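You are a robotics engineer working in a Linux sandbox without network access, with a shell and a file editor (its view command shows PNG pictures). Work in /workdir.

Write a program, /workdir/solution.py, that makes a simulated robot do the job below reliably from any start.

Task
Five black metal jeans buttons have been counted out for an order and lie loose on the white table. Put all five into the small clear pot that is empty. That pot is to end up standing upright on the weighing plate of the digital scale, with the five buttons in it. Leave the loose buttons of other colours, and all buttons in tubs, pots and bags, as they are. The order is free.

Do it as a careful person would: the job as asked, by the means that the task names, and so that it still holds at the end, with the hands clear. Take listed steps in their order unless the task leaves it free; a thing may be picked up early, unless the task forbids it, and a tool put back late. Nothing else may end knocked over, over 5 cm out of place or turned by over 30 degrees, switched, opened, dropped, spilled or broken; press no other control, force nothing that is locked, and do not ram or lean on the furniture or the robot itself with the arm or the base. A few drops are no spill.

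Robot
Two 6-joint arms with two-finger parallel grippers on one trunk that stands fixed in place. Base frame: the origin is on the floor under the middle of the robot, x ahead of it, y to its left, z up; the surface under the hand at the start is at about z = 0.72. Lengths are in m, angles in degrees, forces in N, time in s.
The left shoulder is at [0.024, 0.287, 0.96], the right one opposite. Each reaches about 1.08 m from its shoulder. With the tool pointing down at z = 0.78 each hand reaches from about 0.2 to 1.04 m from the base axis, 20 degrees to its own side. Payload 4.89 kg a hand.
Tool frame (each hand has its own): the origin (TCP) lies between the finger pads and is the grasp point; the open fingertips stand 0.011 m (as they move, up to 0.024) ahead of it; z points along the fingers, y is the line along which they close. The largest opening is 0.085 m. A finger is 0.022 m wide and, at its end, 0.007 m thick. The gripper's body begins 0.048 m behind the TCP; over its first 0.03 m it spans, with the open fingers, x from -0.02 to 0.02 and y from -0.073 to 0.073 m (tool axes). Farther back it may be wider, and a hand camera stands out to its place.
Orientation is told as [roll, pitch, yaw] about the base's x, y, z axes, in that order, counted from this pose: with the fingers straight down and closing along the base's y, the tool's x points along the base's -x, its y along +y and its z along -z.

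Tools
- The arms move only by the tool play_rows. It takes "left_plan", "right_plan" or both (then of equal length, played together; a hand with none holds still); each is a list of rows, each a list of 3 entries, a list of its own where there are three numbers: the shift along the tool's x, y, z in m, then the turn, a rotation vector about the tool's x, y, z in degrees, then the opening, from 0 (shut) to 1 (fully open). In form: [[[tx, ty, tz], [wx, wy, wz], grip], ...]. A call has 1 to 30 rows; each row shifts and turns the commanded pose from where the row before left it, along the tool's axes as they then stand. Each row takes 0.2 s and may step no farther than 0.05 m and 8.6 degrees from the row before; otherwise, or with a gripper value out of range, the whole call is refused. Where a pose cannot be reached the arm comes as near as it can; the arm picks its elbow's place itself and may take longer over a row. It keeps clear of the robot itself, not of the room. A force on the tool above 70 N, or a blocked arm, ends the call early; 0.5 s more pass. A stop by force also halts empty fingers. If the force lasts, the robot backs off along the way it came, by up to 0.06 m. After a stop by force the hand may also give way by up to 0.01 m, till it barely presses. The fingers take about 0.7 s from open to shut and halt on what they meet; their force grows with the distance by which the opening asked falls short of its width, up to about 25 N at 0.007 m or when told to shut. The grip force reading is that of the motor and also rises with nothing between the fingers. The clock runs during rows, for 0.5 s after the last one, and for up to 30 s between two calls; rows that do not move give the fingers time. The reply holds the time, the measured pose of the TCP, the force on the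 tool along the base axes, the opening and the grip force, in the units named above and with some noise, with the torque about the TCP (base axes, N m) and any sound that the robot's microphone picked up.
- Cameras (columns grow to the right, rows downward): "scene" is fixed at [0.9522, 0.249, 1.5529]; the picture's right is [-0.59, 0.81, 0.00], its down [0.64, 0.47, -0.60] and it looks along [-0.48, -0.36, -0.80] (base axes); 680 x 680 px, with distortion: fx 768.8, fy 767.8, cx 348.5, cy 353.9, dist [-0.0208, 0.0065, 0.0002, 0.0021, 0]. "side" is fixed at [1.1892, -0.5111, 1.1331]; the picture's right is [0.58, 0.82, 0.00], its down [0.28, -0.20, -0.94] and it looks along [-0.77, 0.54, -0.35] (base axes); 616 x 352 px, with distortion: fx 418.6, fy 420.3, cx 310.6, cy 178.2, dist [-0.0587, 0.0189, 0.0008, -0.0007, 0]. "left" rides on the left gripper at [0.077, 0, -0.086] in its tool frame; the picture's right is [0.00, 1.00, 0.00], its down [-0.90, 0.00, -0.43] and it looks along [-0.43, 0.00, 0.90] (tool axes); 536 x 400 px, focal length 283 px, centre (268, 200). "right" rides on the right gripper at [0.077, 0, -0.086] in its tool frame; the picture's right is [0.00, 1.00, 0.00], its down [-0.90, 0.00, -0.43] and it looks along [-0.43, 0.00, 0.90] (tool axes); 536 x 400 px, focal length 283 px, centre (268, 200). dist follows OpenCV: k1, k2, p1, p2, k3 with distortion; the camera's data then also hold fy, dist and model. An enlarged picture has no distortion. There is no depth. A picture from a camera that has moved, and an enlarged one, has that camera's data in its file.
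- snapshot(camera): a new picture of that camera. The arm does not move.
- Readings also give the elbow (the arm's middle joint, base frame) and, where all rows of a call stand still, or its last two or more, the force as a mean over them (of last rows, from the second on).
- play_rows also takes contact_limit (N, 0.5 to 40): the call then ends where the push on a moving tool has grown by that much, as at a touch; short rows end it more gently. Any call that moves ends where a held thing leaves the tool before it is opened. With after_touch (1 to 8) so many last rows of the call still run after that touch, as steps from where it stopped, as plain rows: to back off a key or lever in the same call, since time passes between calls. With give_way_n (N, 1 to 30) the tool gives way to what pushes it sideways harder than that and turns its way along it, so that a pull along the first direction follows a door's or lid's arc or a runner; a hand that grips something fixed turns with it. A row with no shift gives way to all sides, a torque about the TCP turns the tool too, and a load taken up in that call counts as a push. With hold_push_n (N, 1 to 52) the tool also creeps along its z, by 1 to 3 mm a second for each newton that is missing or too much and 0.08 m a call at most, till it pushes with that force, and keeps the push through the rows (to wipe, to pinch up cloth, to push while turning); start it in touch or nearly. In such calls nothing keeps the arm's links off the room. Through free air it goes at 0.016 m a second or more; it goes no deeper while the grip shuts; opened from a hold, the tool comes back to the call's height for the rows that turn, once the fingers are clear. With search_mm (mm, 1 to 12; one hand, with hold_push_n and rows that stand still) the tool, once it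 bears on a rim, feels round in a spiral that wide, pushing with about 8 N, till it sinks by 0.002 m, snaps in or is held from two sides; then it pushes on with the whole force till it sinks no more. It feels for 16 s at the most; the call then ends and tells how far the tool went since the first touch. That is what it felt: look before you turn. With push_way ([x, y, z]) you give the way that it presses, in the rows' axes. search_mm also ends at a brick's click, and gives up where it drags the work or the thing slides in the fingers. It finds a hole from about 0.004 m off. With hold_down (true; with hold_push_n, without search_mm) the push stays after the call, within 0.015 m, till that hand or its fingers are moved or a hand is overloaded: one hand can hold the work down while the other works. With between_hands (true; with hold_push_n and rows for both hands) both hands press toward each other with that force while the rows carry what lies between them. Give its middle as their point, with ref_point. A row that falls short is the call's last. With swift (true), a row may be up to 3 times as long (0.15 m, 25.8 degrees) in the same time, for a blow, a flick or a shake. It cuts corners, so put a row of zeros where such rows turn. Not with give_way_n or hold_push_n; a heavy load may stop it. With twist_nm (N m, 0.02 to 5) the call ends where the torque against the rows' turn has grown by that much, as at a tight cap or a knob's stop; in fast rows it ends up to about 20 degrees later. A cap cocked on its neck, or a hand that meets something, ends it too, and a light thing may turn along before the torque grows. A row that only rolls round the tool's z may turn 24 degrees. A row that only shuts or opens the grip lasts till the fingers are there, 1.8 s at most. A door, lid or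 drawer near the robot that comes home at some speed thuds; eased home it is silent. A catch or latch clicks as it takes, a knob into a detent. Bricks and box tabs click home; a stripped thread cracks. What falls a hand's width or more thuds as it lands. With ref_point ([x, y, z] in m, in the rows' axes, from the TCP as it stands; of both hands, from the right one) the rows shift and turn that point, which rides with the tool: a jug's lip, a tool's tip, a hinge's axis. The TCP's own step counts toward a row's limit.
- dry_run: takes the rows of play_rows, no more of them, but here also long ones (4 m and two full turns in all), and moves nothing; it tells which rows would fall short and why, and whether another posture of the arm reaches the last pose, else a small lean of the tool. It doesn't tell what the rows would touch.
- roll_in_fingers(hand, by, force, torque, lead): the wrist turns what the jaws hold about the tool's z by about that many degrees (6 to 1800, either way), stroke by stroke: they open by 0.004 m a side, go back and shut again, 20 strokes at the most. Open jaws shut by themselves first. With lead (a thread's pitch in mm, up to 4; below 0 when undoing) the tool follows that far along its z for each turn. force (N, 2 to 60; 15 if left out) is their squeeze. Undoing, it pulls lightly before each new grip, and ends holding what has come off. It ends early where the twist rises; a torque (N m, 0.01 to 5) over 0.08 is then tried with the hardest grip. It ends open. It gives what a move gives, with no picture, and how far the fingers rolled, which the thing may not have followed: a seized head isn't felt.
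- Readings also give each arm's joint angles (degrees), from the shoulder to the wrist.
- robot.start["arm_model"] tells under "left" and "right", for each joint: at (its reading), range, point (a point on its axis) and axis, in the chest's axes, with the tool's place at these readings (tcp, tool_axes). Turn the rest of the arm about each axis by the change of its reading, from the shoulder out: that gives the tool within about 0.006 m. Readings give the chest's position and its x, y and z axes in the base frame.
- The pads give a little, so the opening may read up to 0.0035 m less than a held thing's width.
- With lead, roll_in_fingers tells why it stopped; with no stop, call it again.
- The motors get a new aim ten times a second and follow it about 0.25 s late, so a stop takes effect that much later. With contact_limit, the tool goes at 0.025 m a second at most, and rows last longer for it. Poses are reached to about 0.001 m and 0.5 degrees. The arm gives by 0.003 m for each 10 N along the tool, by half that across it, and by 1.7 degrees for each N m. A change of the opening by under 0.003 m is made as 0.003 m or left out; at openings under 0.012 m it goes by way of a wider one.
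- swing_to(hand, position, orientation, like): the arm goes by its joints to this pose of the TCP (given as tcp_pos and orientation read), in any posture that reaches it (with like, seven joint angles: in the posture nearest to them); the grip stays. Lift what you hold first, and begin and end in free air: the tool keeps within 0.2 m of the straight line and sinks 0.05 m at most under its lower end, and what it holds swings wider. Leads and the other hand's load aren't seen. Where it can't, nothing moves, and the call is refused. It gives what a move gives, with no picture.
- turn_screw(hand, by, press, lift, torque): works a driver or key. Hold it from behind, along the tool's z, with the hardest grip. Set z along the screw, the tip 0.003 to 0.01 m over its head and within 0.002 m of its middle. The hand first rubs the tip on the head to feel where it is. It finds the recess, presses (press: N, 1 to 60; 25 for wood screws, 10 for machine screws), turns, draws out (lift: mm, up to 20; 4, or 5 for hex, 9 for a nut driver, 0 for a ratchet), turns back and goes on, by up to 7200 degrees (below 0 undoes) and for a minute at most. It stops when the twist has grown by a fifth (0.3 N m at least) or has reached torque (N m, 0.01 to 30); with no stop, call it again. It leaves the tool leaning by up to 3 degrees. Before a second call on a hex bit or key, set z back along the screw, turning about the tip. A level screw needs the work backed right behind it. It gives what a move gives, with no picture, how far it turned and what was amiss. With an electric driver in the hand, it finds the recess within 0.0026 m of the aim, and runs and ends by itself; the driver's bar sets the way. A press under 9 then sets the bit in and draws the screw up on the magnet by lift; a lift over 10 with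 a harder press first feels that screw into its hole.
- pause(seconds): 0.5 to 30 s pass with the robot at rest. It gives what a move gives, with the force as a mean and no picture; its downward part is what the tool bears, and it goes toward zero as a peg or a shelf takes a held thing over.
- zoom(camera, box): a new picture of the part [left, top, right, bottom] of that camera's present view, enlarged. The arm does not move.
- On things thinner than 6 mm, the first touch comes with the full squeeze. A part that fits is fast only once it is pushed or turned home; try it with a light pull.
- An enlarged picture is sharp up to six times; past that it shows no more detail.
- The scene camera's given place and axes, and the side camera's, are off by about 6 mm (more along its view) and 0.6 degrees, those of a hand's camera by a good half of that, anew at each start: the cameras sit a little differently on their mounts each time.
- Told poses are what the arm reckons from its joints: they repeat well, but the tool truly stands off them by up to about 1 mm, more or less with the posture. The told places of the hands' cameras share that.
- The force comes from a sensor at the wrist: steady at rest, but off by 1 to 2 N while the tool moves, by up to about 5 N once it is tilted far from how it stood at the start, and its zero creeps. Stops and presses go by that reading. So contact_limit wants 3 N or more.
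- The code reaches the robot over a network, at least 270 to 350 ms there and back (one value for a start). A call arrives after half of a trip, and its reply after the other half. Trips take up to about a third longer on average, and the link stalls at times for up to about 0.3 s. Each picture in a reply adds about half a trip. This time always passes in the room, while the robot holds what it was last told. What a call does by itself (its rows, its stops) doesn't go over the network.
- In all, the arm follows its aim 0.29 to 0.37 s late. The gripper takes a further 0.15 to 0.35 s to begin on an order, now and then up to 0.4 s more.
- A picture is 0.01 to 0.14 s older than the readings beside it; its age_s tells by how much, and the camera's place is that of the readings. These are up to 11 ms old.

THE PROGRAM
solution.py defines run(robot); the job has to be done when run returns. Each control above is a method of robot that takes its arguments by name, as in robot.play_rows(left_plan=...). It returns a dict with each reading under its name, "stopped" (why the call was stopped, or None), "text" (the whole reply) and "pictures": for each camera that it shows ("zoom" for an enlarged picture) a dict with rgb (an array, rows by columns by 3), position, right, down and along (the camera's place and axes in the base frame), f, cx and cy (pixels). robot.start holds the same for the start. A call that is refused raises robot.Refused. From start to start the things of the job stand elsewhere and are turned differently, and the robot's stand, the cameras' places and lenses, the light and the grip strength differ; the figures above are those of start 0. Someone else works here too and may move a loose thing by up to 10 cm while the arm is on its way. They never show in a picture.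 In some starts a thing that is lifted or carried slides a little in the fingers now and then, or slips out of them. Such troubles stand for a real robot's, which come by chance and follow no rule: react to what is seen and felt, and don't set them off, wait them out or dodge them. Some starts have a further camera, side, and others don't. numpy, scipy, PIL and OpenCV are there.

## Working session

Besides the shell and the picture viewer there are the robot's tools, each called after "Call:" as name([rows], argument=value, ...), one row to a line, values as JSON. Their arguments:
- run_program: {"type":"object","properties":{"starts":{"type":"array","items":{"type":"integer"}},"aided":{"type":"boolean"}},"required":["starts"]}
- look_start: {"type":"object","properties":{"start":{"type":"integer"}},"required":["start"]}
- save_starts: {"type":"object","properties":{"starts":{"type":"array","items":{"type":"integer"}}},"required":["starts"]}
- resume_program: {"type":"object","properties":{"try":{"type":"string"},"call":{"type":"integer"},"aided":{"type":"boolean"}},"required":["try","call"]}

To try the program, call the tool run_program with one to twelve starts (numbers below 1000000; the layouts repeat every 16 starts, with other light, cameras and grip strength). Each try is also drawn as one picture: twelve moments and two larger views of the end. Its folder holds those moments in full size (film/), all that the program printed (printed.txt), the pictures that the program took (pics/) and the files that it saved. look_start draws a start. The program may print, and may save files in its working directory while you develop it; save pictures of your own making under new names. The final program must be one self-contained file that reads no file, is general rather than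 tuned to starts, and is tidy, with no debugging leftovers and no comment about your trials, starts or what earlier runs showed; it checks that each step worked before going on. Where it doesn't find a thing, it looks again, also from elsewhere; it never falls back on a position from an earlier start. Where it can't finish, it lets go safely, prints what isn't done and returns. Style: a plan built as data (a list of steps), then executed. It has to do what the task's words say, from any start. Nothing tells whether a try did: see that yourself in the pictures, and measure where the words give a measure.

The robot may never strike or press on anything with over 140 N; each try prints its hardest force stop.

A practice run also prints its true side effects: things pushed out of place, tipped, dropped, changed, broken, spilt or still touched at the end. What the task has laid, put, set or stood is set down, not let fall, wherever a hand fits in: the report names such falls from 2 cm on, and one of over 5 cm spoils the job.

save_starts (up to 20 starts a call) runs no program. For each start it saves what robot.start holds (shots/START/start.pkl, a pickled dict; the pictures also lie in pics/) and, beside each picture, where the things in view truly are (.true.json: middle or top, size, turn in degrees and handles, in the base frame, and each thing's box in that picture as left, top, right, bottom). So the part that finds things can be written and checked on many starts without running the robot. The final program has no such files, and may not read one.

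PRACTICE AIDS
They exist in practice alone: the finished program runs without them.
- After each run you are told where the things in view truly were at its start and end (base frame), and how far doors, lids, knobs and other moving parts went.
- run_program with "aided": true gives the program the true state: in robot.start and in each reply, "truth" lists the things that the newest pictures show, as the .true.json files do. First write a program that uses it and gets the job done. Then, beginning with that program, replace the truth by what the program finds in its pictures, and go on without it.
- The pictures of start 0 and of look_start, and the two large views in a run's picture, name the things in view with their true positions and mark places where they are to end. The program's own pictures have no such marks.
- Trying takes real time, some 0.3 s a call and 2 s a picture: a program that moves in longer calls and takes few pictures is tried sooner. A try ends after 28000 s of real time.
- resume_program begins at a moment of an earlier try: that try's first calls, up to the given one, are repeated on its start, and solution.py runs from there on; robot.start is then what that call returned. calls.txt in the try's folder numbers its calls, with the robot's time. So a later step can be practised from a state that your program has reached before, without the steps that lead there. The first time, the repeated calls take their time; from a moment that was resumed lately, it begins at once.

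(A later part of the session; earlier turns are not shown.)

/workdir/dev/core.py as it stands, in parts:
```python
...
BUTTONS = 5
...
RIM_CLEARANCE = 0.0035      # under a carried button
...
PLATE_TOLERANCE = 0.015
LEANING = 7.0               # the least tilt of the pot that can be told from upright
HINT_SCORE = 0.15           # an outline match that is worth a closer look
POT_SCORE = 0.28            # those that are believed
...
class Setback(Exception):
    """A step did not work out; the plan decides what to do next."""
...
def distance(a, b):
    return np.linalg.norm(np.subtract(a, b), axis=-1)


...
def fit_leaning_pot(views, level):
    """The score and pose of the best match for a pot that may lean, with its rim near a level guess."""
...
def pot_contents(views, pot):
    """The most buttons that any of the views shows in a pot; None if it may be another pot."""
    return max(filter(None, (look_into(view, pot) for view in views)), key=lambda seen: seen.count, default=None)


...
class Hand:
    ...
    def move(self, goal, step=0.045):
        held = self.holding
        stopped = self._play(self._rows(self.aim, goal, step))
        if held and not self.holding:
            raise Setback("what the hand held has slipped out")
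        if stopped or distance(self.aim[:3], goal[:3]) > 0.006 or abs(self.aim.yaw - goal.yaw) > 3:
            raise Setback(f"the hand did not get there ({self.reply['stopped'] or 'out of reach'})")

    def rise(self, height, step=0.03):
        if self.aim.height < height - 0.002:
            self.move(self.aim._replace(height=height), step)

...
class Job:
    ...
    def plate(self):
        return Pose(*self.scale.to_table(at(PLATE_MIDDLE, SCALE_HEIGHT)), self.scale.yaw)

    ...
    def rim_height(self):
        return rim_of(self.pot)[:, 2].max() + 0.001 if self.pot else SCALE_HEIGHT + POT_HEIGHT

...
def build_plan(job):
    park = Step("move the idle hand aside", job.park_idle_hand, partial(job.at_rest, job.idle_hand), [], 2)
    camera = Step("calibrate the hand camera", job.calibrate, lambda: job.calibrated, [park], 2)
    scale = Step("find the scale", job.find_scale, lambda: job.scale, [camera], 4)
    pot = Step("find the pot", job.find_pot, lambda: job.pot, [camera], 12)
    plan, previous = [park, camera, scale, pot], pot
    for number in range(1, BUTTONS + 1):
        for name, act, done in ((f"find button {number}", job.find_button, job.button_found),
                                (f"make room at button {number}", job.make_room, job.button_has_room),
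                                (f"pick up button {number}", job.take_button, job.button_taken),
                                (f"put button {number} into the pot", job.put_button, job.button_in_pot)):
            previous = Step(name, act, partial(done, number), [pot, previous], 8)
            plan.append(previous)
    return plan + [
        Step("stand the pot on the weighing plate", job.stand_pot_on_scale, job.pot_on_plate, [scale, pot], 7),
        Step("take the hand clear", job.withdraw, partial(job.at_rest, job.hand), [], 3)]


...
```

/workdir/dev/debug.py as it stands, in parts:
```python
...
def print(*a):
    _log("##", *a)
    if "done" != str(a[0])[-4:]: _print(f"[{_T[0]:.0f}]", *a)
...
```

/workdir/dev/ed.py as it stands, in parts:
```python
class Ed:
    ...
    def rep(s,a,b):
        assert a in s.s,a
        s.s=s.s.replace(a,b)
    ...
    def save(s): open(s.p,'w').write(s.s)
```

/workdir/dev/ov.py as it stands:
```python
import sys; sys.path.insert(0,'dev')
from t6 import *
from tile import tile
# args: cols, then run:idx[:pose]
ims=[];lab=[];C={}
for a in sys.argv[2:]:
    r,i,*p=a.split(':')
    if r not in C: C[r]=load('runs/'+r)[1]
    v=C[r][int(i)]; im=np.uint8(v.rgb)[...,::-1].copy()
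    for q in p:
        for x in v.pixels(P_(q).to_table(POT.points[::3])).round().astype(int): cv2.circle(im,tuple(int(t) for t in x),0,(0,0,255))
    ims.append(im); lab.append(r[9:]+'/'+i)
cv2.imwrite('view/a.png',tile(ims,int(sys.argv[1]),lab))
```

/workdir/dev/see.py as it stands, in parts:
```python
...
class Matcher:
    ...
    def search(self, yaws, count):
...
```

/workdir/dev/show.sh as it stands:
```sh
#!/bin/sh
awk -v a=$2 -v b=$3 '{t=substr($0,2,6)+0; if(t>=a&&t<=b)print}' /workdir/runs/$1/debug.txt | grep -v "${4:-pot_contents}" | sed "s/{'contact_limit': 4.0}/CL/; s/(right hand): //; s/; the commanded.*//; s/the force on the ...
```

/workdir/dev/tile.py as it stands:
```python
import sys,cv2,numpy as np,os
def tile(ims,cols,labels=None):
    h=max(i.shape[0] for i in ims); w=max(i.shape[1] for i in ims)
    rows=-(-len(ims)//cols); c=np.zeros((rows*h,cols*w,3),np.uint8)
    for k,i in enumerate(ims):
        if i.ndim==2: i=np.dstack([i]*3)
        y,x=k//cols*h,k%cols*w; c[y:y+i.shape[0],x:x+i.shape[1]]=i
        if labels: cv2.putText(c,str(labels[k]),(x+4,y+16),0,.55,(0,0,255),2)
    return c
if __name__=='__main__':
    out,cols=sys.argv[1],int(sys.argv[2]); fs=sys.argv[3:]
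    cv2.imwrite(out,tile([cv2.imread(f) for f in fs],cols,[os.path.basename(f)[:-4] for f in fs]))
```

```bash
cd /workdir && sh dev/show.sh 019_start58 100 125 2>/dev/null | cut -c1-230 | head -50; cat dev/pv.py
```

```text
[ 102.4]   play r 4  to P(0.5789 -0.0134 0.1200 -20.7) got P(0.5792 -0.0136 0.1194 -20.8 0.0 -0.2) w 0.0239/0.0240/0 F [-0.3, 0.5, 0.0] 
[ 102.4] picture 15
[ 102.4] buttons_in [ V15 ]  -> [[0.5216, 0.0087]]
[ 102.4] best_grip [ V15 [0.5216, 0.0087]]  -> [-20.7399 0]
[ 104.4]   play r 2  to P(0.5216 0.0087 0.0570 -20.7) got P(0.5222 0.0090 0.0570 -20.8 0.1 -0.3) w 0.0239/0.0240/0 F [-0.1, -0.6, 0.3] 
[ 104.4] picture 16
[ 104.4] search_outline [[V16] POT  0.0000 1]  -> [[0.0707 P(0.5347 0.0665 0.0000 0.9)]]
[ 104.4] buttons_in [ V16 ]  -> [[0.522, 0.0089]]
[ 104.4] hover_over_button [ [0.5219, 0.0082]]  -> P(0.5218 0.0088 0.0000 -20.7)
[ 109.0]   play r 17 CL to P(0.5218 0.0088 -0.0060 -20.7) got P(0.5219 0.0088 -0.0006 -20.8 0.1 -0.1) w 0.0239/0.0240/0 F [-0.2, -0.2, 1.5] stopped in row 16 touch
[ 109.0] lower [ P(0.5218 0.0088 0.0000 -20.7) 0.0060]  -> True
[ 110.2]   play r 1  to P(0.5218 0.0088 0.0042 -20.7) got P(0.5218 0.0087 0.0043 -20.8 -0.2 0.2) w 0.0239/0.0240/0 F [-0.9, 0.7, -0.5] 
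[ 111.8]   play r 1  to P(0.5218 0.0088 0.0042 -20.8 -0.1 0.1) got P(0.5218 0.0087 0.0043 -20.8 -0.2 0.2) w 0.0079/0.0078/0 F [-0.7, 0.6, -0.5] 
[ 114.5]   play r 1  to P(0.5218 0.0087 0.0043 -20.8 -0.1 0.1) got P(0.5225 0.0093 0.0075 -20.8 -0.0 -0.1) w 0.0000/0.0033/31 F [-0.3, 0.3, 5.5] 
[ 116.6]   play r 1  to P(0.5221 0.0090 0.0075 -20.8 -0.1 0.0) got P(0.5225 0.0092 0.0076 -20.8 -0.1 0.0) w 0.0239/0.0240/0 F [-0.9, -0.3, -1.2] 
[ 116.6] ## pick up button 3: the fingers did not get hold of the button
[ 118.2]   play r 3  to P(0.5223 0.0090 0.0730 -20.8 -0.1 0.0) got P(0.5221 0.0090 0.0691 -20.8 -0.1 0.0) w 0.0239/0.0240/0 F [0.4, 0.7, -0.8] 
[ 120.4]   play r 6  to P(0.5850 -0.0130 0.3300 -25.0) got P(0.5852 -0.0136 0.3304 -25.0 0.0 -0.1) w 0.0851/0.0850/0 F [-1.1, 0.3, -0.5] 
[ 120.4] picture 17
[ 120.4] search_outline [[V17] POT  0 5]  -> [[0.5377 P(0.8055 0.1756 0.0000 84.6)] [0.5078 P(0.9238 0.1664 0.0000 6.9)] [0.4574 P(0.5762 -0.1354 0.0000 68.7)] [0.1255 P(0.6662 0.3092 0.0000 -5.5)] [0.0523 P(0.6518 0.218
[ 120.4] search_outline [[V17] POT  0.0180 5]  -> [[0.5239 P(0.7914 0.1682 0.0180 83.3)] [0.4813 P(0.9070 0.1579 0.0180 5.7)] [0.3936 P(0.5744 -0.1307 0.0180 68.4)] [0.0634 P(0.6593 0.2996 0.0180 -3.4)] [-0.0130 P(0.5546
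import sys,pickle,cv2,numpy as np
sys.path.insert(0,'dev')
from tile import tile
run=sys.argv[1]; cols=int(sys.argv[2]); P=pickle.load(open(f'runs/{run}/pics.pkl','rb'))
idx=[int(a)%len(P) for a in sys.argv[3:]]
cv2.imwrite('view/a.png',tile([np.uint8(P[i]['rgb'])[...,::-1] for i in idx],cols,idx))
```

```bash
cd /workdir && python3 dev/pv.py 019_start75 2 14 17 18 22 && cp view/a.png view/b.png && python3 dev/pv.py 019_start58 2 15 16 17 19; grep -n "pot_contents\|##" runs/019_start75/debug.txt | tail -22 | cut -c1-200;  sh dev/show.sh 019_start58 120 150 | cut -c1-200
```

```text
146:[ 128.7] pot_contents [[V18] P(0.5175 -0.1715 0.0000 14.3 0.0 0.0)]  -> C(3,679)
148:[ 128.7] ## put button 3 into the pot: done
164:[ 147.0] ## pick up button 4: done
179:[ 159.1] pot_contents [[V22] P(0.5178 -0.1717 0.0000 14.3 0.0 0.0)]  -> C(4,895)
181:[ 159.1] ## put button 4 into the pot: done
186:[ 162.2] pot_contents [[V23] P(0.5177 -0.1716 0.0000 14.6 0.0 0.0)]  -> C(4,886)
237:[ 204.8] ## find button 5: no loose black button is in sight
301:[ 251.8] ## find button 5: no loose black button is in sight
373:[ 302.8] ## find button 5: no loose black button is in sight
453:[ 359.8] ## find button 5: no loose black button is in sight
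541:[ 413.6] ## find button 5: no loose black button is in sight
637:[ 469.1] ## find button 5: no loose black button is in sight
741:[ 526.3] ## find button 5: no loose black button is in sight
853:[ 589.8] ## find button 5: no loose black button is in sight
881:[ 622.1] pot_contents [[V123] P(0.8491 -0.0504 0.0180 87.0 0.0 0.0)]  -> C(5,1045)
886:[ 625.1] pot_contents [[V123 V124] P(0.8493 -0.0501 0.0180 87.1 0.0 0.0)]  -> C(5,1034)
891:[ 628.2] pot_contents [[V123 V124 V125] P(0.8542 -0.0491 0.0188 86.3 2.3 -9.1)]  -> C(5,1024)
897:[ 632.5] ## stand the pot on the weighing plate: not yet
924:[ 657.0] pot_contents [[V130] P(0.8479 -0.0502 0.0180 85.1 0.0 0.0)]  -> C(5,1057)
930:[ 660.7] ## stand the pot on the weighing plate: done
932:[ 666.1] ## take the hand clear: done
933:[ 666.1] ## The job is done.
[ 120.4]   play r 6  to P(0.5850 -0.0130 0.3300 -25.0) got P(0.5852 -0.0136 0.3304 -25.0 0.0 -0.1) w 0.0851/0.0850/0 F [-1.1, 0.3, -0.5] 
[ 120.4] picture 17
[ 120.4] search_outline [[V17] POT  0 5]  -> [[0.5377 P(0.8055 0.1756 0.0000 84.6)] [0.5078 P(0.9238 0.1664 0.0000 6.9)] [0.4574 P(0.5762 -0.1354 0.0000 68.7)] [0.1255 P(0.6662 0.3092 0.0000 -5.5)] [0
[ 120.4] search_outline [[V17] POT  0.0180 5]  -> [[0.5239 P(0.7914 0.1682 0.0180 83.3)] [0.4813 P(0.9070 0.1579 0.0180 5.7)] [0.3936 P(0.5744 -0.1307 0.0180 68.4)] [0.0634 P(0.6593 0.2996 0.0180 -3.4
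[ 125.6]   play r 12  to P(0.5901 -0.0998 0.1100 68.7) got P(0.5904 -0.1002 0.1107 68.7 0.0 0.3) w 0.0239/0.0240/0 F [-0.4, -0.1, 0.0] 
[ 125.6] picture 18
[ 125.6] search_outline [[V18] POT  0.0000 3]  -> [[0.6198 P(0.5754 -0.1340 0.0000 69.1)] [0.0000 P(0.6774 -0.2475 0.0000 -0.0)] [0.0000 P(0.6368 -0.2466 0.0000 0.3)]]
[ 125.6] fit_free [V18] [0.6138 P(0.5747 -0.1344 0.0006 69.2 2.6 -0.0)]
[ 125.6] inspect_pot [ [0.5762, -0.1354] 68.6601 2]  -> P(0.5754 -0.1340 0.0000 69.1)
[ 125.6] ## find the pot: done
[ 125.6] buttons_in [ V17 ]  -> [[0.5135, 0.105] [0.5224, 0.0067] [0.6383, -0.0178]]
[ 125.6] ## find button 3: done
[ 130.2]   play r 8  to P(0.6991 -0.0135 0.1200 4.1) got P(0.6988 -0.0137 0.1205 4.1 0.1 -0.1) w 0.0239/0.0240/0 F [-0.4, 0.7, -0.4] 
[ 130.2] picture 19
[ 130.2] buttons_in [ V19 ]  -> [[0.6364, -0.0175]]
[ 130.2] best_grip [ V19 [0.6364, -0.0175]]  -> [4.1083 0]
[ 132.2]   play r 2  to P(0.6364 -0.0175 0.0570 4.1) got P(0.6368 -0.0175 0.0577 4.2 0.2 -0.3) w 0.0239/0.0240/0 F [-0.1, -0.2, -0.1] 
[ 132.2] picture 20
[ 132.2] search_outline [[V20] POT  0.0000 1]  -> [[0.0000 P(0.5746 -0.1331 0.0000 66.2)]]
[ 132.2] buttons_in [ V20 ]  -> [[0.6393, -0.0168]]
[ 132.2] hover_over_button [ [0.6383, -0.0178]]  -> P(0.6367 -0.0171 0.0045 4.1)
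[ 137.2]   play r 18 CL to P(0.6367 -0.0171 -0.0060 4.1) got P(0.6366 -0.0175 -0.0008 4.2 -0.1 0.3) w 0.0239/0.0240/0 F [-0.6, 0.8, 0.3] stopped in row 17 touch
[ 137.2] lower [ P(0.6367 -0.0171 0.0045 4.1) 0.0105]  -> True
[ 138.4]   play r 1  to P(0.6367 -0.0171 0.0040 4.1) got P(0.6369 -0.0174 0.0043 4.2 -0.1 0.2) w 0.0239/0.0240/0 F [-0.3, 0.6, -0.5] 
[ 140.1]   play r 1  to P(0.6368 -0.0173 0.0041 4.1 -0.0 0.1) got P(0.6366 -0.0175 0.0042 4.2 0.1 -0.1) w 0.0167/0.0078/29 F [-0.5, 0.7, -0.5] 
[ 141.3]   play r 1  to P(0.6367 -0.0173 0.0042 4.2) got P(0.6366 -0.0175 0.0042 4.2 0.1 -0.1) w 0.0167/0.0033/29 F [-0.7, 1.1, -0.5] 
[ 142.9]   play r 3  to P(0.6367 -0.0174 0.0535 4.2 0.1 -0.0) got P(0.6368 -0.0174 0.0533 4.2 -0.1 0.1) w 0.0167/0.0033/29 F [-0.8, 0.2, -0.6] 
[ 142.9] ## pick up button 3: done
[ 142.9] free_spot [ -20.8862]  -> [0.592, -0.1521]
[ 144.9]   play r 5  to P(0.5920 -0.1521 0.0535 -20.9) got P(0.5914 -0.1521 0.0539 -21.1 -0.2 0.1) w 0.0167/0.0033/29 F [-0.2, 0.5, -0.8] 
[ 144.9] picture 21
[ 144.9] search_outline [[V21] POT  0.0000 1]  -> [[0.5912 P(0.5752 -0.1344 0.0000 68.6)]]
[ 144.9] is_still_there [V21 POT P(0.5754 -0.1340 0.0000 69.1)]  -> True
[ 144.9] confirm_pot []  -> None
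[ 149.3]   play r 16 CL to P(0.5920 -0.1521 -0.0000 -20.9) got P(0.5917 -0.1519 0.0070 -21.0 -0.2 -0.0) w 0.0167/0.0033/29 F [-0.3, -0.1, 0.4] stopped in row 15 touch
[ 149.3] lower [ P(0.5920 -0.1521 0.0080 -20.9) 0.0080]  -> True
```

View /workdir/view/b.png

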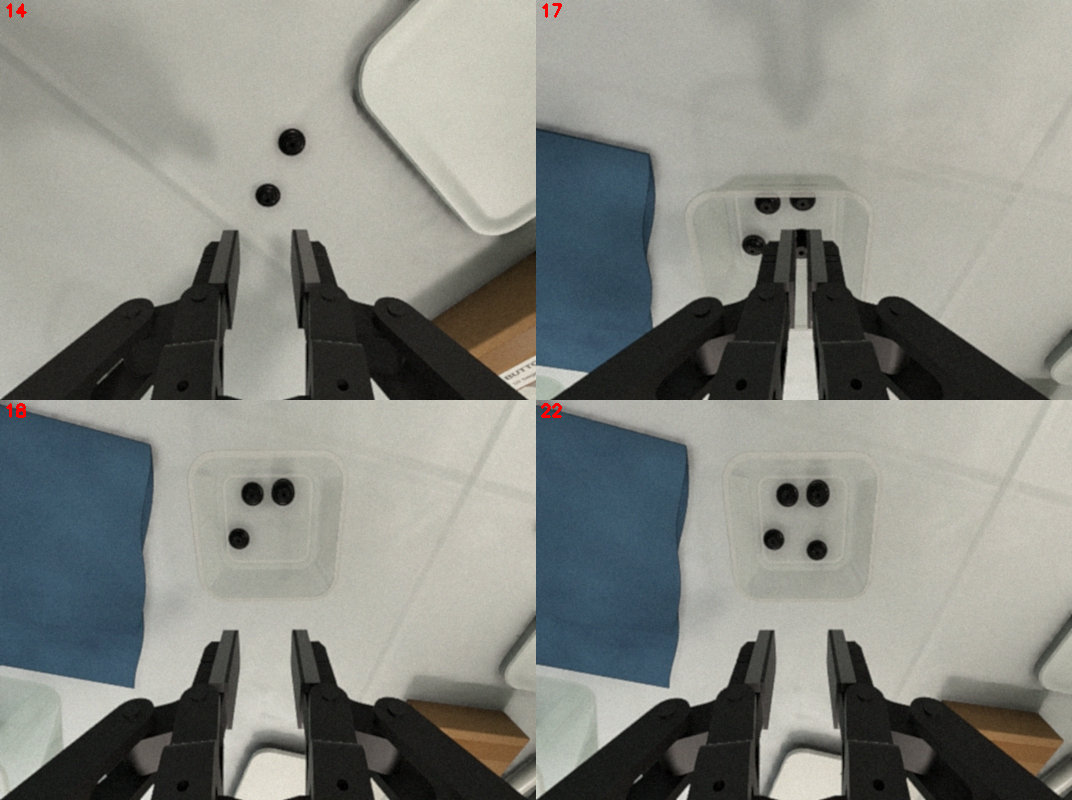

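```bash
cd /workdir && sh dev/show.sh 019_start75 595 670 zzz | cut -c1-220; python3 dev/ov.py 3 "019_start75:123:0.8491 -0.0504 0.018 87" "019_start75:124:0.8491 -0.0504 0.018 87" "019_start75:125:0.8491 -0.0504 0.018 87"
```

```text
[ 598.4]   play r 10  to P(0.4727 -0.1833 0.0567 104.6 2.0 -7.7) got P(0.4725 -0.1829 0.0564 104.4 2.2 -7.9) w 0.0284/0.0280/0 F [0.3, -0.5, 0.8] 
[ 598.4] picture 121
[ 598.4] search_outline [[V121] POT  0.0000 1]  -> [[0.5331 P(0.5184 -0.1735 0.0000 15.0)]]
[ 598.4] is_still_there [V121 POT P(0.5177 -0.1716 0.0000 14.6)]  -> True
[ 598.4] confirm_pot []  -> None
[ 602.0]   play r 9 CL to P(0.4773 -0.1821 0.0230 104.6 2.0 -7.7) got P(0.4774 -0.1820 0.0218 104.3 2.1 -7.6) w 0.0284/0.0280/0 F [-0.2, -0.5, 1.3] 
[ 602.0] lower [ P(0.4773 -0.1821 0.0230 104.6 2.0 -7.7) 0]  -> False
[ 603.5]   play r 1  to P(0.4773 -0.1821 0.0225 104.5 2.1 -7.7) got P(0.4774 -0.1820 0.0220 104.3 1.8 -7.9) w 0.0088/0.0080/0 F [0.7, -0.5, 1.3] 
[ 605.5]   play r 1  to P(0.4774 -0.1821 0.0223 104.4 2.0 -7.8) got P(0.4775 -0.1821 0.0223 104.3 1.7 -8.0) w 0.0044/0.0000/32 F [0.5, -0.3, 1.5] 
[ 607.3]   play r 4  to P(0.4774 -0.1821 0.0670 104.4 1.9 -7.9) got P(0.4771 -0.1819 0.0677 104.3 1.8 -7.9) w 0.0044/0.0000/32 F [0.3, 0.2, 0.4] 
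[ 611.7]   play r 17  to P(0.8049 -0.0472 0.0670 86.3 -0.5 -8.0) got P(0.8047 -0.0459 0.0664 86.6 -0.3 -8.0) w 0.0044/0.0000/32 F [-1.0, -0.8, 0.5] 
[ 611.7] picture 122
[ 611.7] search_outline [[V122] SCALE  0.0000 1]  -> [[0.5456 P(0.8650 -0.0513 0.0000 356.5)]]
[ 611.7] is_still_there [V122 SCALE P(0.8646 -0.0511 0.0000 356.3)]  -> True
[ 615.5]   play r 15 CL to P(0.8049 -0.0472 0.0270 86.3 -0.5 -8.0) got P(0.8047 -0.0457 0.0441 86.5 -0.7 -8.0) w 0.0044/0.0000/32 F [-0.6, -0.4, 2.6] stopped in row 9 touch
[ 617.3]   play r 10 CL to P(0.8049 -0.0472 0.0270 86.3 -0.5 -8.0) got P(0.8050 -0.0477 0.0442 86.5 -0.7 -8.0) w 0.0044/0.0000/32 F [0.0, -0.8, 2.5] stopped in row 4 touch
[ 617.3] lower [ P(0.8049 -0.0472 0.0410 86.3 -0.5 -8.0) 0.0140]  -> True
[ 618.9]   play r 1  to P(0.8049 -0.0474 0.0442 86.4 -0.6 -8.0) got P(0.8050 -0.0477 0.0442 86.5 -0.7 -8.0) w 0.0240/0.0240/0 F [0.1, -0.9, 1.1] 
[ 620.7]   play r 4  to P(0.7980 -0.0470 0.0938 86.4 -0.6 -8.0) got P(0.7978 -0.0474 0.0931 86.5 -0.7 -8.0) w 0.0240/0.0240/0 F [0.2, -0.3, 0.6] 
[ 622.1]   play r 2  to P(0.8489 -0.0149 0.1280 86.3) got P(0.8487 -0.0154 0.1285 86.2 -0.1 0.1) w 0.0240/0.0240/0 F [0.0, 0.0, 0.6] 
[ 622.1] picture 123
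[ 622.1] search_outline [[V123] POT  0.0180 3]  -> [[0.3902 P(0.8491 -0.0504 0.0180 87.0)] [0.1784 P(0.7033 0.0476 0.0180 8.1)] [0.1694 P(0.8201 -0.0484 0.0180 85.7)]]
[ 622.1] fit_free [V123] [0.4161 P(0.8540 -0.0498 0.0193 86.8 0.8 -8.8)]
[ 622.1] pot_contents [[V123] P(0.8491 -0.0504 0.0180 87.0)]  -> C(5,1045)
[ 625.1]   play r 2  to P(0.8032 0.0156 0.1580 86.3) got P(0.8037 0.0158 0.1576 86.2 -0.1 0.0) w 0.0240/0.0240/0 F [0.2, -0.3, 0.3] 
[ 625.1] picture 124
[ 625.1] search_outline [[V123 V124] POT  0.0180 3]  -> [[0.4328 P(0.9148 0.1040 0.0180 7.6)] [0.3533 P(0.8493 -0.0501 0.0180 87.1)] [0.2447 P(0.6961 0.0516 0.0180 -0.2)]]
[ 625.1] fit_free [V123 V124] [0.3923 P(0.8537 -0.0493 0.0191 87.2 1.5 -8.8)]
[ 625.1] pot_contents [[V123 V124] P(0.8493 -0.0501 0.0180 87.1)]  -> C(5,1034)
[ 628.2]   play r 3  to P(0.8844 -0.0694 0.1580 86.3) got P(0.8842 -0.0700 0.1572 86.2 0.1 0.1) w 0.0240/0.0240/0 F [-0.4, -0.9, 0.6] 
[ 628.2] picture 125
[ 628.2] search_outline [[V123 V124 V125] POT  0.0180 3]  -> [[0.3240 P(0.8493 -0.0502 0.0180 86.9)] [0.1731 P(0.6958 0.0501 0.0180 2.1)] [0.1168 P(0.9159 0.0658 0.0180 0.5)]]
[ 628.2] fit_free [V123 V124 V125] [0.3898 P(0.8542 -0.0491 0.0188 86.3 2.3 -9.1)]
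[ 628.2] pot_contents [[V123 V124 V125] P(0.8542 -0.0491 0.0188 86.3 2.3 -9.1)]  -> C(5,1024)
[ 628.2] inspect_pot [ [0.8466, -0.0499] 86.3011 4]  -> P(0.8542 -0.0491 0.0188 86.3 2.3 -9.1)
[ 632.5]   play r 2  to P(0.8619 -0.0398 0.1900 84.6) got P(0.8621 -0.0396 0.1903 84.4 0.2 0.1) w 0.0852/0.0850/0 F [0.5, -0.4, 0.4] 
[ 632.5] picture 126
[ 632.5] search_outline [[V126] SCALE  0 2]  -> [[0.8276 P(0.8647 -0.0507 0.0000 356.2)] [0.4424 P(1.1010 -0.0759 0.0000 179.7)]]
[ 632.5] inspect_scale [ [0.8646, -0.0511]]  -> P(0.8647 -0.0507 0.0000 356.2)
[ 632.5] ## stand the pot on the weighing plate: not yet
[ 634.6]   play r 1  to P(0.8618 -0.0395 0.1900 84.7) got P(0.8621 -0.0396 0.1903 84.4 0.2 0.1) w 0.0852/0.0850/0 F [0.3, -0.3, 0.1] 
[ 634.6] picture 127
[ 634.6] search_outline [[V127] SCALE  0 2]  -> [[0.8272 P(0.8646 -0.0508 0.0000 356.2)] [0.3356 P(0.8906 -0.0523 0.0000 356.8)]]
[ 634.6] inspect_scale [ [0.8647, -0.0507]]  -> P(0.8646 -0.0508 0.0000 356.2)
[ 637.2]   play r 3  to P(0.7949 -0.0487 0.0819 86.3 1.8 -17.1) got P(0.7949 -0.0492 0.0821 86.4 1.8 -17.2) w 0.0276/0.0280/0 F [-0.3, -0.7, 1.7] 
[ 637.2] picture 128
[ 637.2] search_outline [[V128] POT  0.0188 1]  -> [[0.3768 P(0.8466 -0.0520 0.0188 87.2)]]
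[ 637.2] is_still_there [V128 POT P(0.8542 -0.0491 0.0188 86.3 2.3 -9.1)]  -> True
[ 637.2] confirm_pot []  -> None
[ 641.2]   play r 12 CL to P(0.8093 -0.0472 0.0350 86.3 1.8 -17.1) got P(0.8093 -0.0475 0.0347 86.4 1.7 -17.0) w 0.0276/0.0280/0 F [-0.8, -0.7, 1.6] 
[ 641.2] lower [ P(0.8093 -0.0472 0.0350 86.3 1.8 -17.1) 0]  -> False
[ 643.1]   play r 1  to P(0.8093 -0.0473 0.0349 86.3 1.7 -17.1) got P(0.8093 -0.0475 0.0348 86.4 1.7 -17.0) w 0.0072/0.0080/0 F [-0.9, -0.4, 1.6] 
[ 644.7]   play r 1  to P(0.8093 -0.0474 0.0348 86.4 1.7 -17.1) got P(0.8093 -0.0475 0.0347 86.4 1.7 -17.0) w 0.0044/0.0000/32 F [-0.8, -0.4, 1.5] 
[ 646.3]   play r 3  to P(0.8093 -0.0474 0.0670 86.4 1.7 -17.0) got P(0.8093 -0.0476 0.0670 86.4 1.7 -17.0) w 0.0044/0.0000/32 F [-0.2, -1.2, 1.3] 
[ 647.6]   play r 2  to P(0.8050 -0.0469 0.0670 86.2 -0.5 -8.0) got P(0.8048 -0.0470 0.0680 86.3 -0.4 -7.9) w 0.0044/0.0000/32 F [-0.7, -1.0, 0.7] 
[ 647.6] picture 129
[ 647.6] search_outline [[V129] SCALE  0.0000 1]  -> [[0.5217 P(0.8653 -0.0511 0.0000 356.5)]]
[ 647.6] is_still_there [V129 SCALE P(0.8646 -0.0508 0.0000 356.2)]  -> True
[ 652.0]   play r 15 CL to P(0.8050 -0.0469 0.0270 86.2 -0.5 -8.0) got P(0.8051 -0.0467 0.0362 86.4 -0.2 -8.3) w 0.0044/0.0000/32 F [-0.1, -0.2, 1.5] stopped in row 13 touch
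[ 652.0] lower [ P(0.8050 -0.0469 0.0410 86.2 -0.5 -8.0) 0.0140]  -> True
[ 653.6]   play r 1  to P(0.8050 -0.0468 0.0362 86.3 -0.4 -8.1) got P(0.8050 -0.0468 0.0360 86.4 -0.5 -8.0) w 0.0240/0.0240/0 F [-0.4, -0.9, 1.2] 
[ 655.4]   play r 4  to P(0.7980 -0.0464 0.0856 86.3 -0.4 -8.1) got P(0.7974 -0.0467 0.0849 86.4 -0.5 -8.0) w 0.0240/0.0240/0 F [-0.4, -1.5, 0.7] 
[ 657.0]   play r 2  to P(0.8490 -0.0147 0.1280 86.2) got P(0.8494 -0.0147 0.1283 86.4 0.0 0.2) w 0.0240/0.0240/0 F [-0.7, -0.2, 0.6] 
[ 657.0] picture 130
[ 657.0] search_outline [[V130] POT  0.0180 3]  -> [[0.3550 P(0.8479 -0.0502 0.0180 85.1)] [0.2787 P(0.7079 0.0494 0.0180 -6.4)] [0.1562 P(0.8203 -0.0480 0.0180 85.1)]]
[ 657.0] fit_free [V130] [0.4079 P(0.8520 -0.0503 0.0216 85.1 -0.1 -8.3)]
[ 657.0] pot_contents [[V130] P(0.8479 -0.0502 0.0180 85.1)]  -> C(5,1057)
[ 657.0] inspect_pot [ [0.8467, -0.0497] 86.2238 5]  -> P(0.8479 -0.0502 0.0180 85.1)
[ 660.7]   play r 2  to P(0.8618 -0.0396 0.1900 84.6) got P(0.8613 -0.0400 0.1901 84.6 -0.1 0.0) w 0.0852/0.0850/0 F [-0.2, -0.5, 0.1] 
[ 660.7] picture 131
[ 660.7] search_outline [[V131] SCALE  0 2]  -> [[0.8087 P(0.8645 -0.0509 0.0000 356.3)] [0.4644 P(1.1015 -0.0754 0.0000 180.6)]]
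[ 660.7] inspect_scale [ [0.8646, -0.0508]]  -> P(0.8645 -0.0509 0.0000 356.3)
[ 660.7] ## stand the pot on the weighing plate: done
[ 666.1]   play r 13  to P(0.4800 -0.4200 0.2800 0.0) got P(0.4799 -0.4205 0.2796 0.1 0.0 -0.2) w 0.0852/0.0850/0 F [0.2, -0.6, 0.8] 
[ 666.1] ## take the hand clear: done
[ 666.1] ## The job is done.
```

View /workdir/view/a.png

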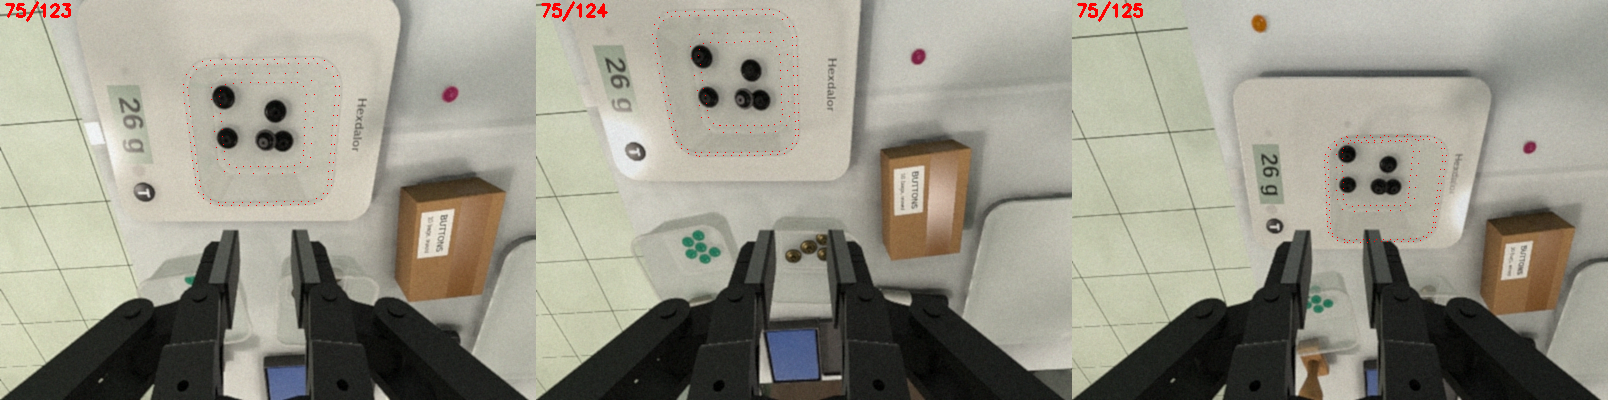

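```bash
cd /workdir && cat > dev/t17.py <<'EOF'
import re,glob,numpy as np
rows=[]
for f in sorted(glob.glob('runs/01[5-9]_*/debug.txt')+glob.glob('runs/02*/debug.txt')):
    L=open(f).read().splitlines()
    for i,l in enumerate(L):
        if 'fit_free' in l and 'search_outline' in L[i-1]:
            m=re.search(r'fit_free \[(.*?)\] \[([-\d.]+) P\((.*?)\)',l)
            if not m: continue
            ls=float(m[2]); lp=np.array(m[3].split(),float)
            c=[(float(a),np.array(b.split(),float)) for a,b in re.findall(r'\[([-\d.]+) P\((.*?)\)',L[i-1])]
            s,p=min(c,key=lambda x:np.hypot(*(x[1][:2]-lp[:2])))
            rows.append((f.split('/')[1],m[1],s,ls,np.hypot(*lp[4:]),p,lp))
print(len(rows))
print('leaning candidates')
for r in sorted(rows,key=lambda r:r[3]-r[2]):
    if r[4]>6 and r[3]-r[2]>0.025 and r[3]>0.25: print(r[0],r[1],'%.3f %.3f gain %.3f tilt %.1f'%(r[2],r[3],r[3]-r[2],r[4]),r[6][:3])
print('plate scores')
pl=[r for r in rows if r[5][2]>0.01 and r[3]-r[2]<0.07]
print(len(pl))
for r in sorted(pl,key=lambda r:r[2])[:16]: print(r[0],r[1],'%.3f'%r[2],r[5][:3])
print(np.percentile([r[2] for r in pl],[5,25,50,75]))
EOF
python3 dev/t17.py
```

```text
497
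leaning candidates
019_start75 V123 0.390 0.416 gain 0.026 tilt 8.8 [ 0.854  -0.0498  0.0193]
017_start37 V50 0.487 0.518 gain 0.030 tilt 9.1 [ 0.803  -0.0459  0.0205]
019_start75 V123 V124 0.353 0.392 gain 0.039 tilt 8.9 [ 0.8537 -0.0493  0.0191]
018_start58 V37 0.422 0.462 gain 0.040 tilt 9.7 [0.8527 0.0011 0.0165]
017_start37 V46 0.465 0.509 gain 0.044 tilt 6.8 [ 0.7401 -0.0754  0.0206]
018_start58 V28 0.391 0.443 gain 0.051 tilt 6.1 [8.514e-01 7.000e-04 1.690e-02]
019_start75 V130 0.355 0.408 gain 0.053 tilt 8.3 [ 0.852  -0.0503  0.0216]
016_start28 V51 0.288 0.343 gain 0.055 tilt 9.5 [ 0.8077 -0.0867  0.0046]
019_start75 V123 V124 V125 0.324 0.390 gain 0.066 tilt 9.4 [ 0.8542 -0.0491  0.0188]
017_start25 V53 V54 0.362 0.432 gain 0.070 tilt 11.7 [ 0.7721 -0.0234  0.0037]
016_start23 V116 V117 0.325 0.401 gain 0.076 tilt 10.9 [0.7759 0.0618 0.0017]
016_start16 V42 V43 0.239 0.322 gain 0.083 tilt 7.0 [ 0.6751 -0.0667  0.013 ]
016_start16 V42 V43 V44 0.265 0.356 gain 0.091 tilt 8.5 [ 0.6751 -0.0664  0.0123]
016_start16 V47 V48 0.240 0.345 gain 0.105 tilt 9.8 [ 0.6762 -0.066   0.0142]
016_start25 V50 0.364 0.475 gain 0.111 tilt 22.0 [ 0.7863 -0.057   0.0115]
016_start16 V53 V54 0.199 0.314 gain 0.115 tilt 19.9 [ 0.691  -0.0515  0.0178]
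016_start23 V27 V28 V29 0.602 0.724 gain 0.121 tilt 8.2 [ 0.6359 -0.018   0.0055]
016_start18 V95 V96 0.613 0.737 gain 0.125 tilt 13.6 [0.3017 0.2176 0.0037]
016_start18 V95 V96 V97 0.543 0.669 gain 0.127 tilt 22.4 [ 0.3021  0.2197 -0.0014]
017_start25 V47 V48 0.331 0.463 gain 0.132 tilt 12.7 [ 0.7696 -0.0331  0.0121]
017_start18 V51 V52 V53 0.282 0.414 gain 0.132 tilt 14.5 [0.7402 0.0082 0.0147]
016_start23 V27 V28 0.607 0.740 gain 0.133 tilt 8.0 [ 0.6356 -0.0177  0.0052]
016_start20 V24 V25 V26 0.579 0.716 gain 0.136 tilt 11.7 [ 0.5681 -0.0669  0.0073]
017_start25 V53 0.277 0.427 gain 0.150 tilt 8.9 [ 0.7729 -0.0231  0.0026]
017_start25 V47 V48 V49 0.363 0.516 gain 0.152 tilt 11.7 [ 0.7693 -0.0333  0.0116]
017_start28 V54 V55 0.381 0.539 gain 0.158 tilt 14.3 [ 0.7721 -0.0312  0.0109]
016_start16 V47 V48 V49 0.251 0.410 gain 0.159 tilt 15.2 [ 0.6791 -0.0663  0.0154]
016_start20 V24 0.539 0.700 gain 0.161 tilt 11.1 [ 0.568  -0.0665  0.0062]
016_start16 V53 0.143 0.308 gain 0.165 tilt 21.7 [ 0.6912 -0.0516  0.0187]
017_start18 V51 V52 0.246 0.413 gain 0.167 tilt 17.2 [0.7415 0.0091 0.0148]
017_start28 V54 V55 V56 0.391 0.559 gain 0.169 tilt 13.7 [ 0.772  -0.0312  0.0116]
016_start16 V53 V54 V55 0.173 0.342 gain 0.169 tilt 23.4 [ 0.6933 -0.0516  0.0178]
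016_start23 V27 0.581 0.752 gain 0.171 tilt 7.9 [ 0.6357 -0.018   0.0036]
017_start25 V53 V54 V55 0.283 0.461 gain 0.178 tilt 19.6 [ 0.7932 -0.0247  0.0162]
017_start28 V48 V49 V50 0.383 0.564 gain 0.181 tilt 13.3 [ 0.7687 -0.0341  0.0101]
016_start20 V24 V25 0.550 0.733 gain 0.183 tilt 11.1 [ 0.5683 -0.0663  0.0068]
017_start28 V48 V49 0.365 0.551 gain 0.187 tilt 12.5 [ 0.7684 -0.0348  0.0092]
017_start28 V48 0.375 0.580 gain 0.205 tilt 12.8 [ 0.7686 -0.0344  0.0096]
017_start42 V51 V52 0.365 0.571 gain 0.206 tilt 18.6 [0.7445 0.0078 0.0166]
016_start28 V57 V58 0.223 0.447 gain 0.224 tilt 17.2 [ 0.8014 -0.0822  0.0158]
016_start16 V47 0.199 0.428 gain 0.228 tilt 7.4 [ 0.6754 -0.0658  0.0131]
017_start31 V51 V52 0.334 0.567 gain 0.233 tilt 12.9 [0.7262 0.0019 0.0132]
017_start31 V51 0.374 0.612 gain 0.238 tilt 12.3 [0.7257 0.001  0.0131]
016_start28 V153 V154 V155 0.263 0.501 gain 0.238 tilt 20.6 [ 0.7905 -0.0547  0.0142]
016_start28 V57 V58 V59 0.242 0.482 gain 0.240 tilt 19.0 [ 0.8015 -0.0819  0.0158]
016_start23 V116 0.215 0.458 gain 0.243 tilt 9.1 [0.7786 0.0609 0.0187]
017_start31 V51 V52 V53 0.325 0.579 gain 0.254 tilt 12.9 [0.7262 0.0011 0.0129]
017_start42 V51 V52 V53 0.299 0.562 gain 0.264 tilt 18.5 [0.7441 0.0077 0.0162]
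017_start18 V51 0.164 0.436 gain 0.272 tilt 12.2 [0.7393 0.0101 0.014 ]
017_start28 V54 0.282 0.567 gain 0.285 tilt 13.1 [ 0.7719 -0.0314  0.0111]
017_start25 V47 0.218 0.511 gain 0.293 tilt 11.8 [ 0.7693 -0.0334  0.0118]
016_start28 V54 V55 V56 0.170 0.468 gain 0.298 tilt 23.6 [ 0.8024 -0.0812  0.0159]
016_start28 V54 0.155 0.464 gain 0.308 tilt 19.2 [ 0.8018 -0.0814  0.0163]
016_start28 V153 0.207 0.532 gain 0.324 tilt 19.6 [ 0.7907 -0.0547  0.0146]
016_start28 V54 V55 0.183 0.518 gain 0.335 tilt 18.5 [ 0.8012 -0.0815  0.0163]
017_start42 V51 0.157 0.565 gain 0.408 tilt 17.8 [0.7436 0.0074 0.0162]
plate scores
66
019_start75 V123 V124 V125 0.324 [ 0.8493 -0.0502  0.018 ]
019_start75 V123 V124 0.353 [ 0.8493 -0.0501  0.018 ]
019_start75 V130 0.355 [ 0.8479 -0.0502  0.018 ]
016_start16 V59 0.390 [0.797  0.0052 0.018 ]
019_start75 V123 0.390 [ 0.8491 -0.0504  0.018 ]
018_start58 V28 0.391 [8.481e-01 8.000e-04 1.800e-02]
019_start74 V28 0.393 [8.52e-01 6.00e-04 1.80e-02]
018_start58 V37 V38 V39 0.409 [0.848 0.001 0.018]
017_start23 V49 0.421 [0.8365 0.0354 0.018 ]
018_start58 V37 0.422 [0.848  0.0011 0.018 ]
019_start70 V28 0.439 [0.8481 0.0039 0.018 ]
016_start18 V106 V107 0.445 [ 0.773  -0.0432  0.018 ]
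018_start60 V28 0.454 [0.8992 0.0052 0.018 ]
019_start69 V37 0.462 [ 0.7988 -0.0483  0.018 ]
017_start37 V46 0.465 [ 0.7357 -0.0754  0.018 ]
015_start19 V28 0.465 [0.8461 0.0533 0.018 ]
[0.3902   0.46905  0.5536   0.612375]
```

```bash
cd /workdir && cat dev/ed.py && cat > dev/e5.py <<'EOF'
import sys; sys.path.insert(0,'dev')
from ed import Ed
e=Ed()
e.rep('''    def pot_on_plate(self):
        return (self.pot and self.scale and distance(self.pot[:3], self.plate()[:3]) < PLATE_TOLERANCE
                and self.pot.tilt < LEANING)
''','''    def is_on_plate(self, pot):
        return self.scale and distance(pot[:3], self.plate()[:3]) < PLATE_TOLERANCE and not pot.tilt

    def pot_on_plate(self):
        return self.pot and self.is_on_plate(self.pot)
''')
e.rep('''            leaning_score, leaning = fit_leaning_pot(views, pose)
            if leaning.tilt > LEANING and leaning_score > score + 0.06:
                score, pose = leaning_score, leaning
            if score < POT_SCORE:
                continue
            xy = pose.xy
            if contents := pot_contents(views, pose):
''','''            leaning_score, leaning = fit_leaning_pot(views, pose)
            if leaning.tilt > LEANING and leaning_score > score + (0.15 if self.is_on_plate(pose) else 0.06):
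                score, pose = leaning_score, leaning
            contents = pot_contents(views, pose)
            if score < (HINT_SCORE if contents and contents.count == BUTTONS else POT_SCORE):
                continue
            xy = pose.xy
            if contents:
''')
e.rep('''    def calibrate(self):
''','''    def forget_places(self):
        self.pot, self.loose = None, []

    def calibrate(self):
''')
e.rep('''            self.pot, self.loose = None, []
            raise Setback("the pot has moved''','''            self.forget_places()
            raise Setback("the pot has moved''')
e.rep('''            self.pot, self.loose = None, []
            raise Setback("the fingers did not get hold of the button")
        self.hand.rise(self.carrying_height(), 0.02)

    def carrying_height(self):
        return self.rim_height() + RIM_CLEARANCE + self.grip_height
''','''            self.forget_places()
            raise Setback("the fingers did not get hold of the button")

    def carry_button(self, over):
        """Takes the button just over the pot's rim; if it falls, there is no knowing where it lands."""
        height = self.rim_height() + RIM_CLEARANCE + self.grip_height
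        try:
            self.hand.rise(height, 0.02)
            self.hand.move(over._replace(height=height), 0.03)
        finally:
            if not self.hand.holding:
                self.forget_places()
''')
e.rep('''        self.hand.rise(self.carrying_height(), 0.02)
        self.hand.move(spot._replace(height=self.carrying_height()), 0.03)
''','''        self.carry_button(spot)
''')
e.save()
EOF
python3 dev/e5.py && grep -n "carrying_height" dev/core.py; diff dev/core_v019.py dev/core.py | head -90
```

```text
class Ed:
    def __init__(s,p='dev/core.py'): s.p=p; s.s=open(p).read()
    def rep(s,a,b):
        assert a in s.s,a
        s.s=s.s.replace(a,b)
    def between(s,a,b,new):
        i=s.s.index(a); j=s.s.index(b,i); s.s=s.s[:i]+new+s.s[j:]
    def save(s): open(s.p,'w').write(s.s)
599a600,602
>     def is_on_plate(self, pot):
>         return self.scale and distance(pot[:3], self.plate()[:3]) < PLATE_TOLERANCE and not pot.tilt
> 
601,602c604
<         return (self.pot and self.scale and distance(self.pot[:3], self.plate()[:3]) < PLATE_TOLERANCE
<                 and self.pot.tilt < LEANING)
---
>         return self.pot and self.is_on_plate(self.pot)
659a662,664
>     def forget_places(self):
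>         self.pot, self.loose = None, []
> 
691c696
<             if leaning.tilt > LEANING and leaning_score > score + 0.06:
---
>             if leaning.tilt > LEANING and leaning_score > score + (0.15 if self.is_on_plate(pose) else 0.06):
693c698,699
<             if score < POT_SCORE:
---
>             contents = pot_contents(views, pose)
>             if score < (HINT_SCORE if contents and contents.count == BUTTONS else POT_SCORE):
696c702
<             if contents := pot_contents(views, pose):
---
>             if contents:
794c800
<             self.pot, self.loose = None, []
---
>             self.forget_places()
834c840
<             self.pot, self.loose = None, []
---
>             self.forget_places()
836d841
<         self.hand.rise(self.carrying_height(), 0.02)
838,839c843,851
<     def carrying_height(self):
<         return self.rim_height() + RIM_CLEARANCE + self.grip_height
---
>     def carry_button(self, over):
>         """Takes the button just over the pot's rim; if it falls, there is no knowing where it lands."""
>         height = self.rim_height() + RIM_CLEARANCE + self.grip_height
>         try:
>             self.hand.rise(height, 0.02)
>             self.hand.move(over._replace(height=height), 0.03)
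>         finally:
>             if not self.hand.holding:
>                 self.forget_places()
853,854c865
<         self.hand.rise(self.carrying_height(), 0.02)
<         self.hand.move(spot._replace(height=self.carrying_height()), 0.03)
---
>         self.carry_button(spot)
```

```bash
cd /workdir && sed -i 's/lambda: job.pot, \[camera\], 12)/lambda: job.pot, [camera], 16)/' dev/core.py && (cat dev/core.py dev/debug.py; echo 'SALT=1; LIMIT={"button":3,"pot":1}; POT_AT=(0.03,0.16)'; cat dev/inject.py) > solution.py && python3 -m py_compile solution.py
```

```text
(no output)
```

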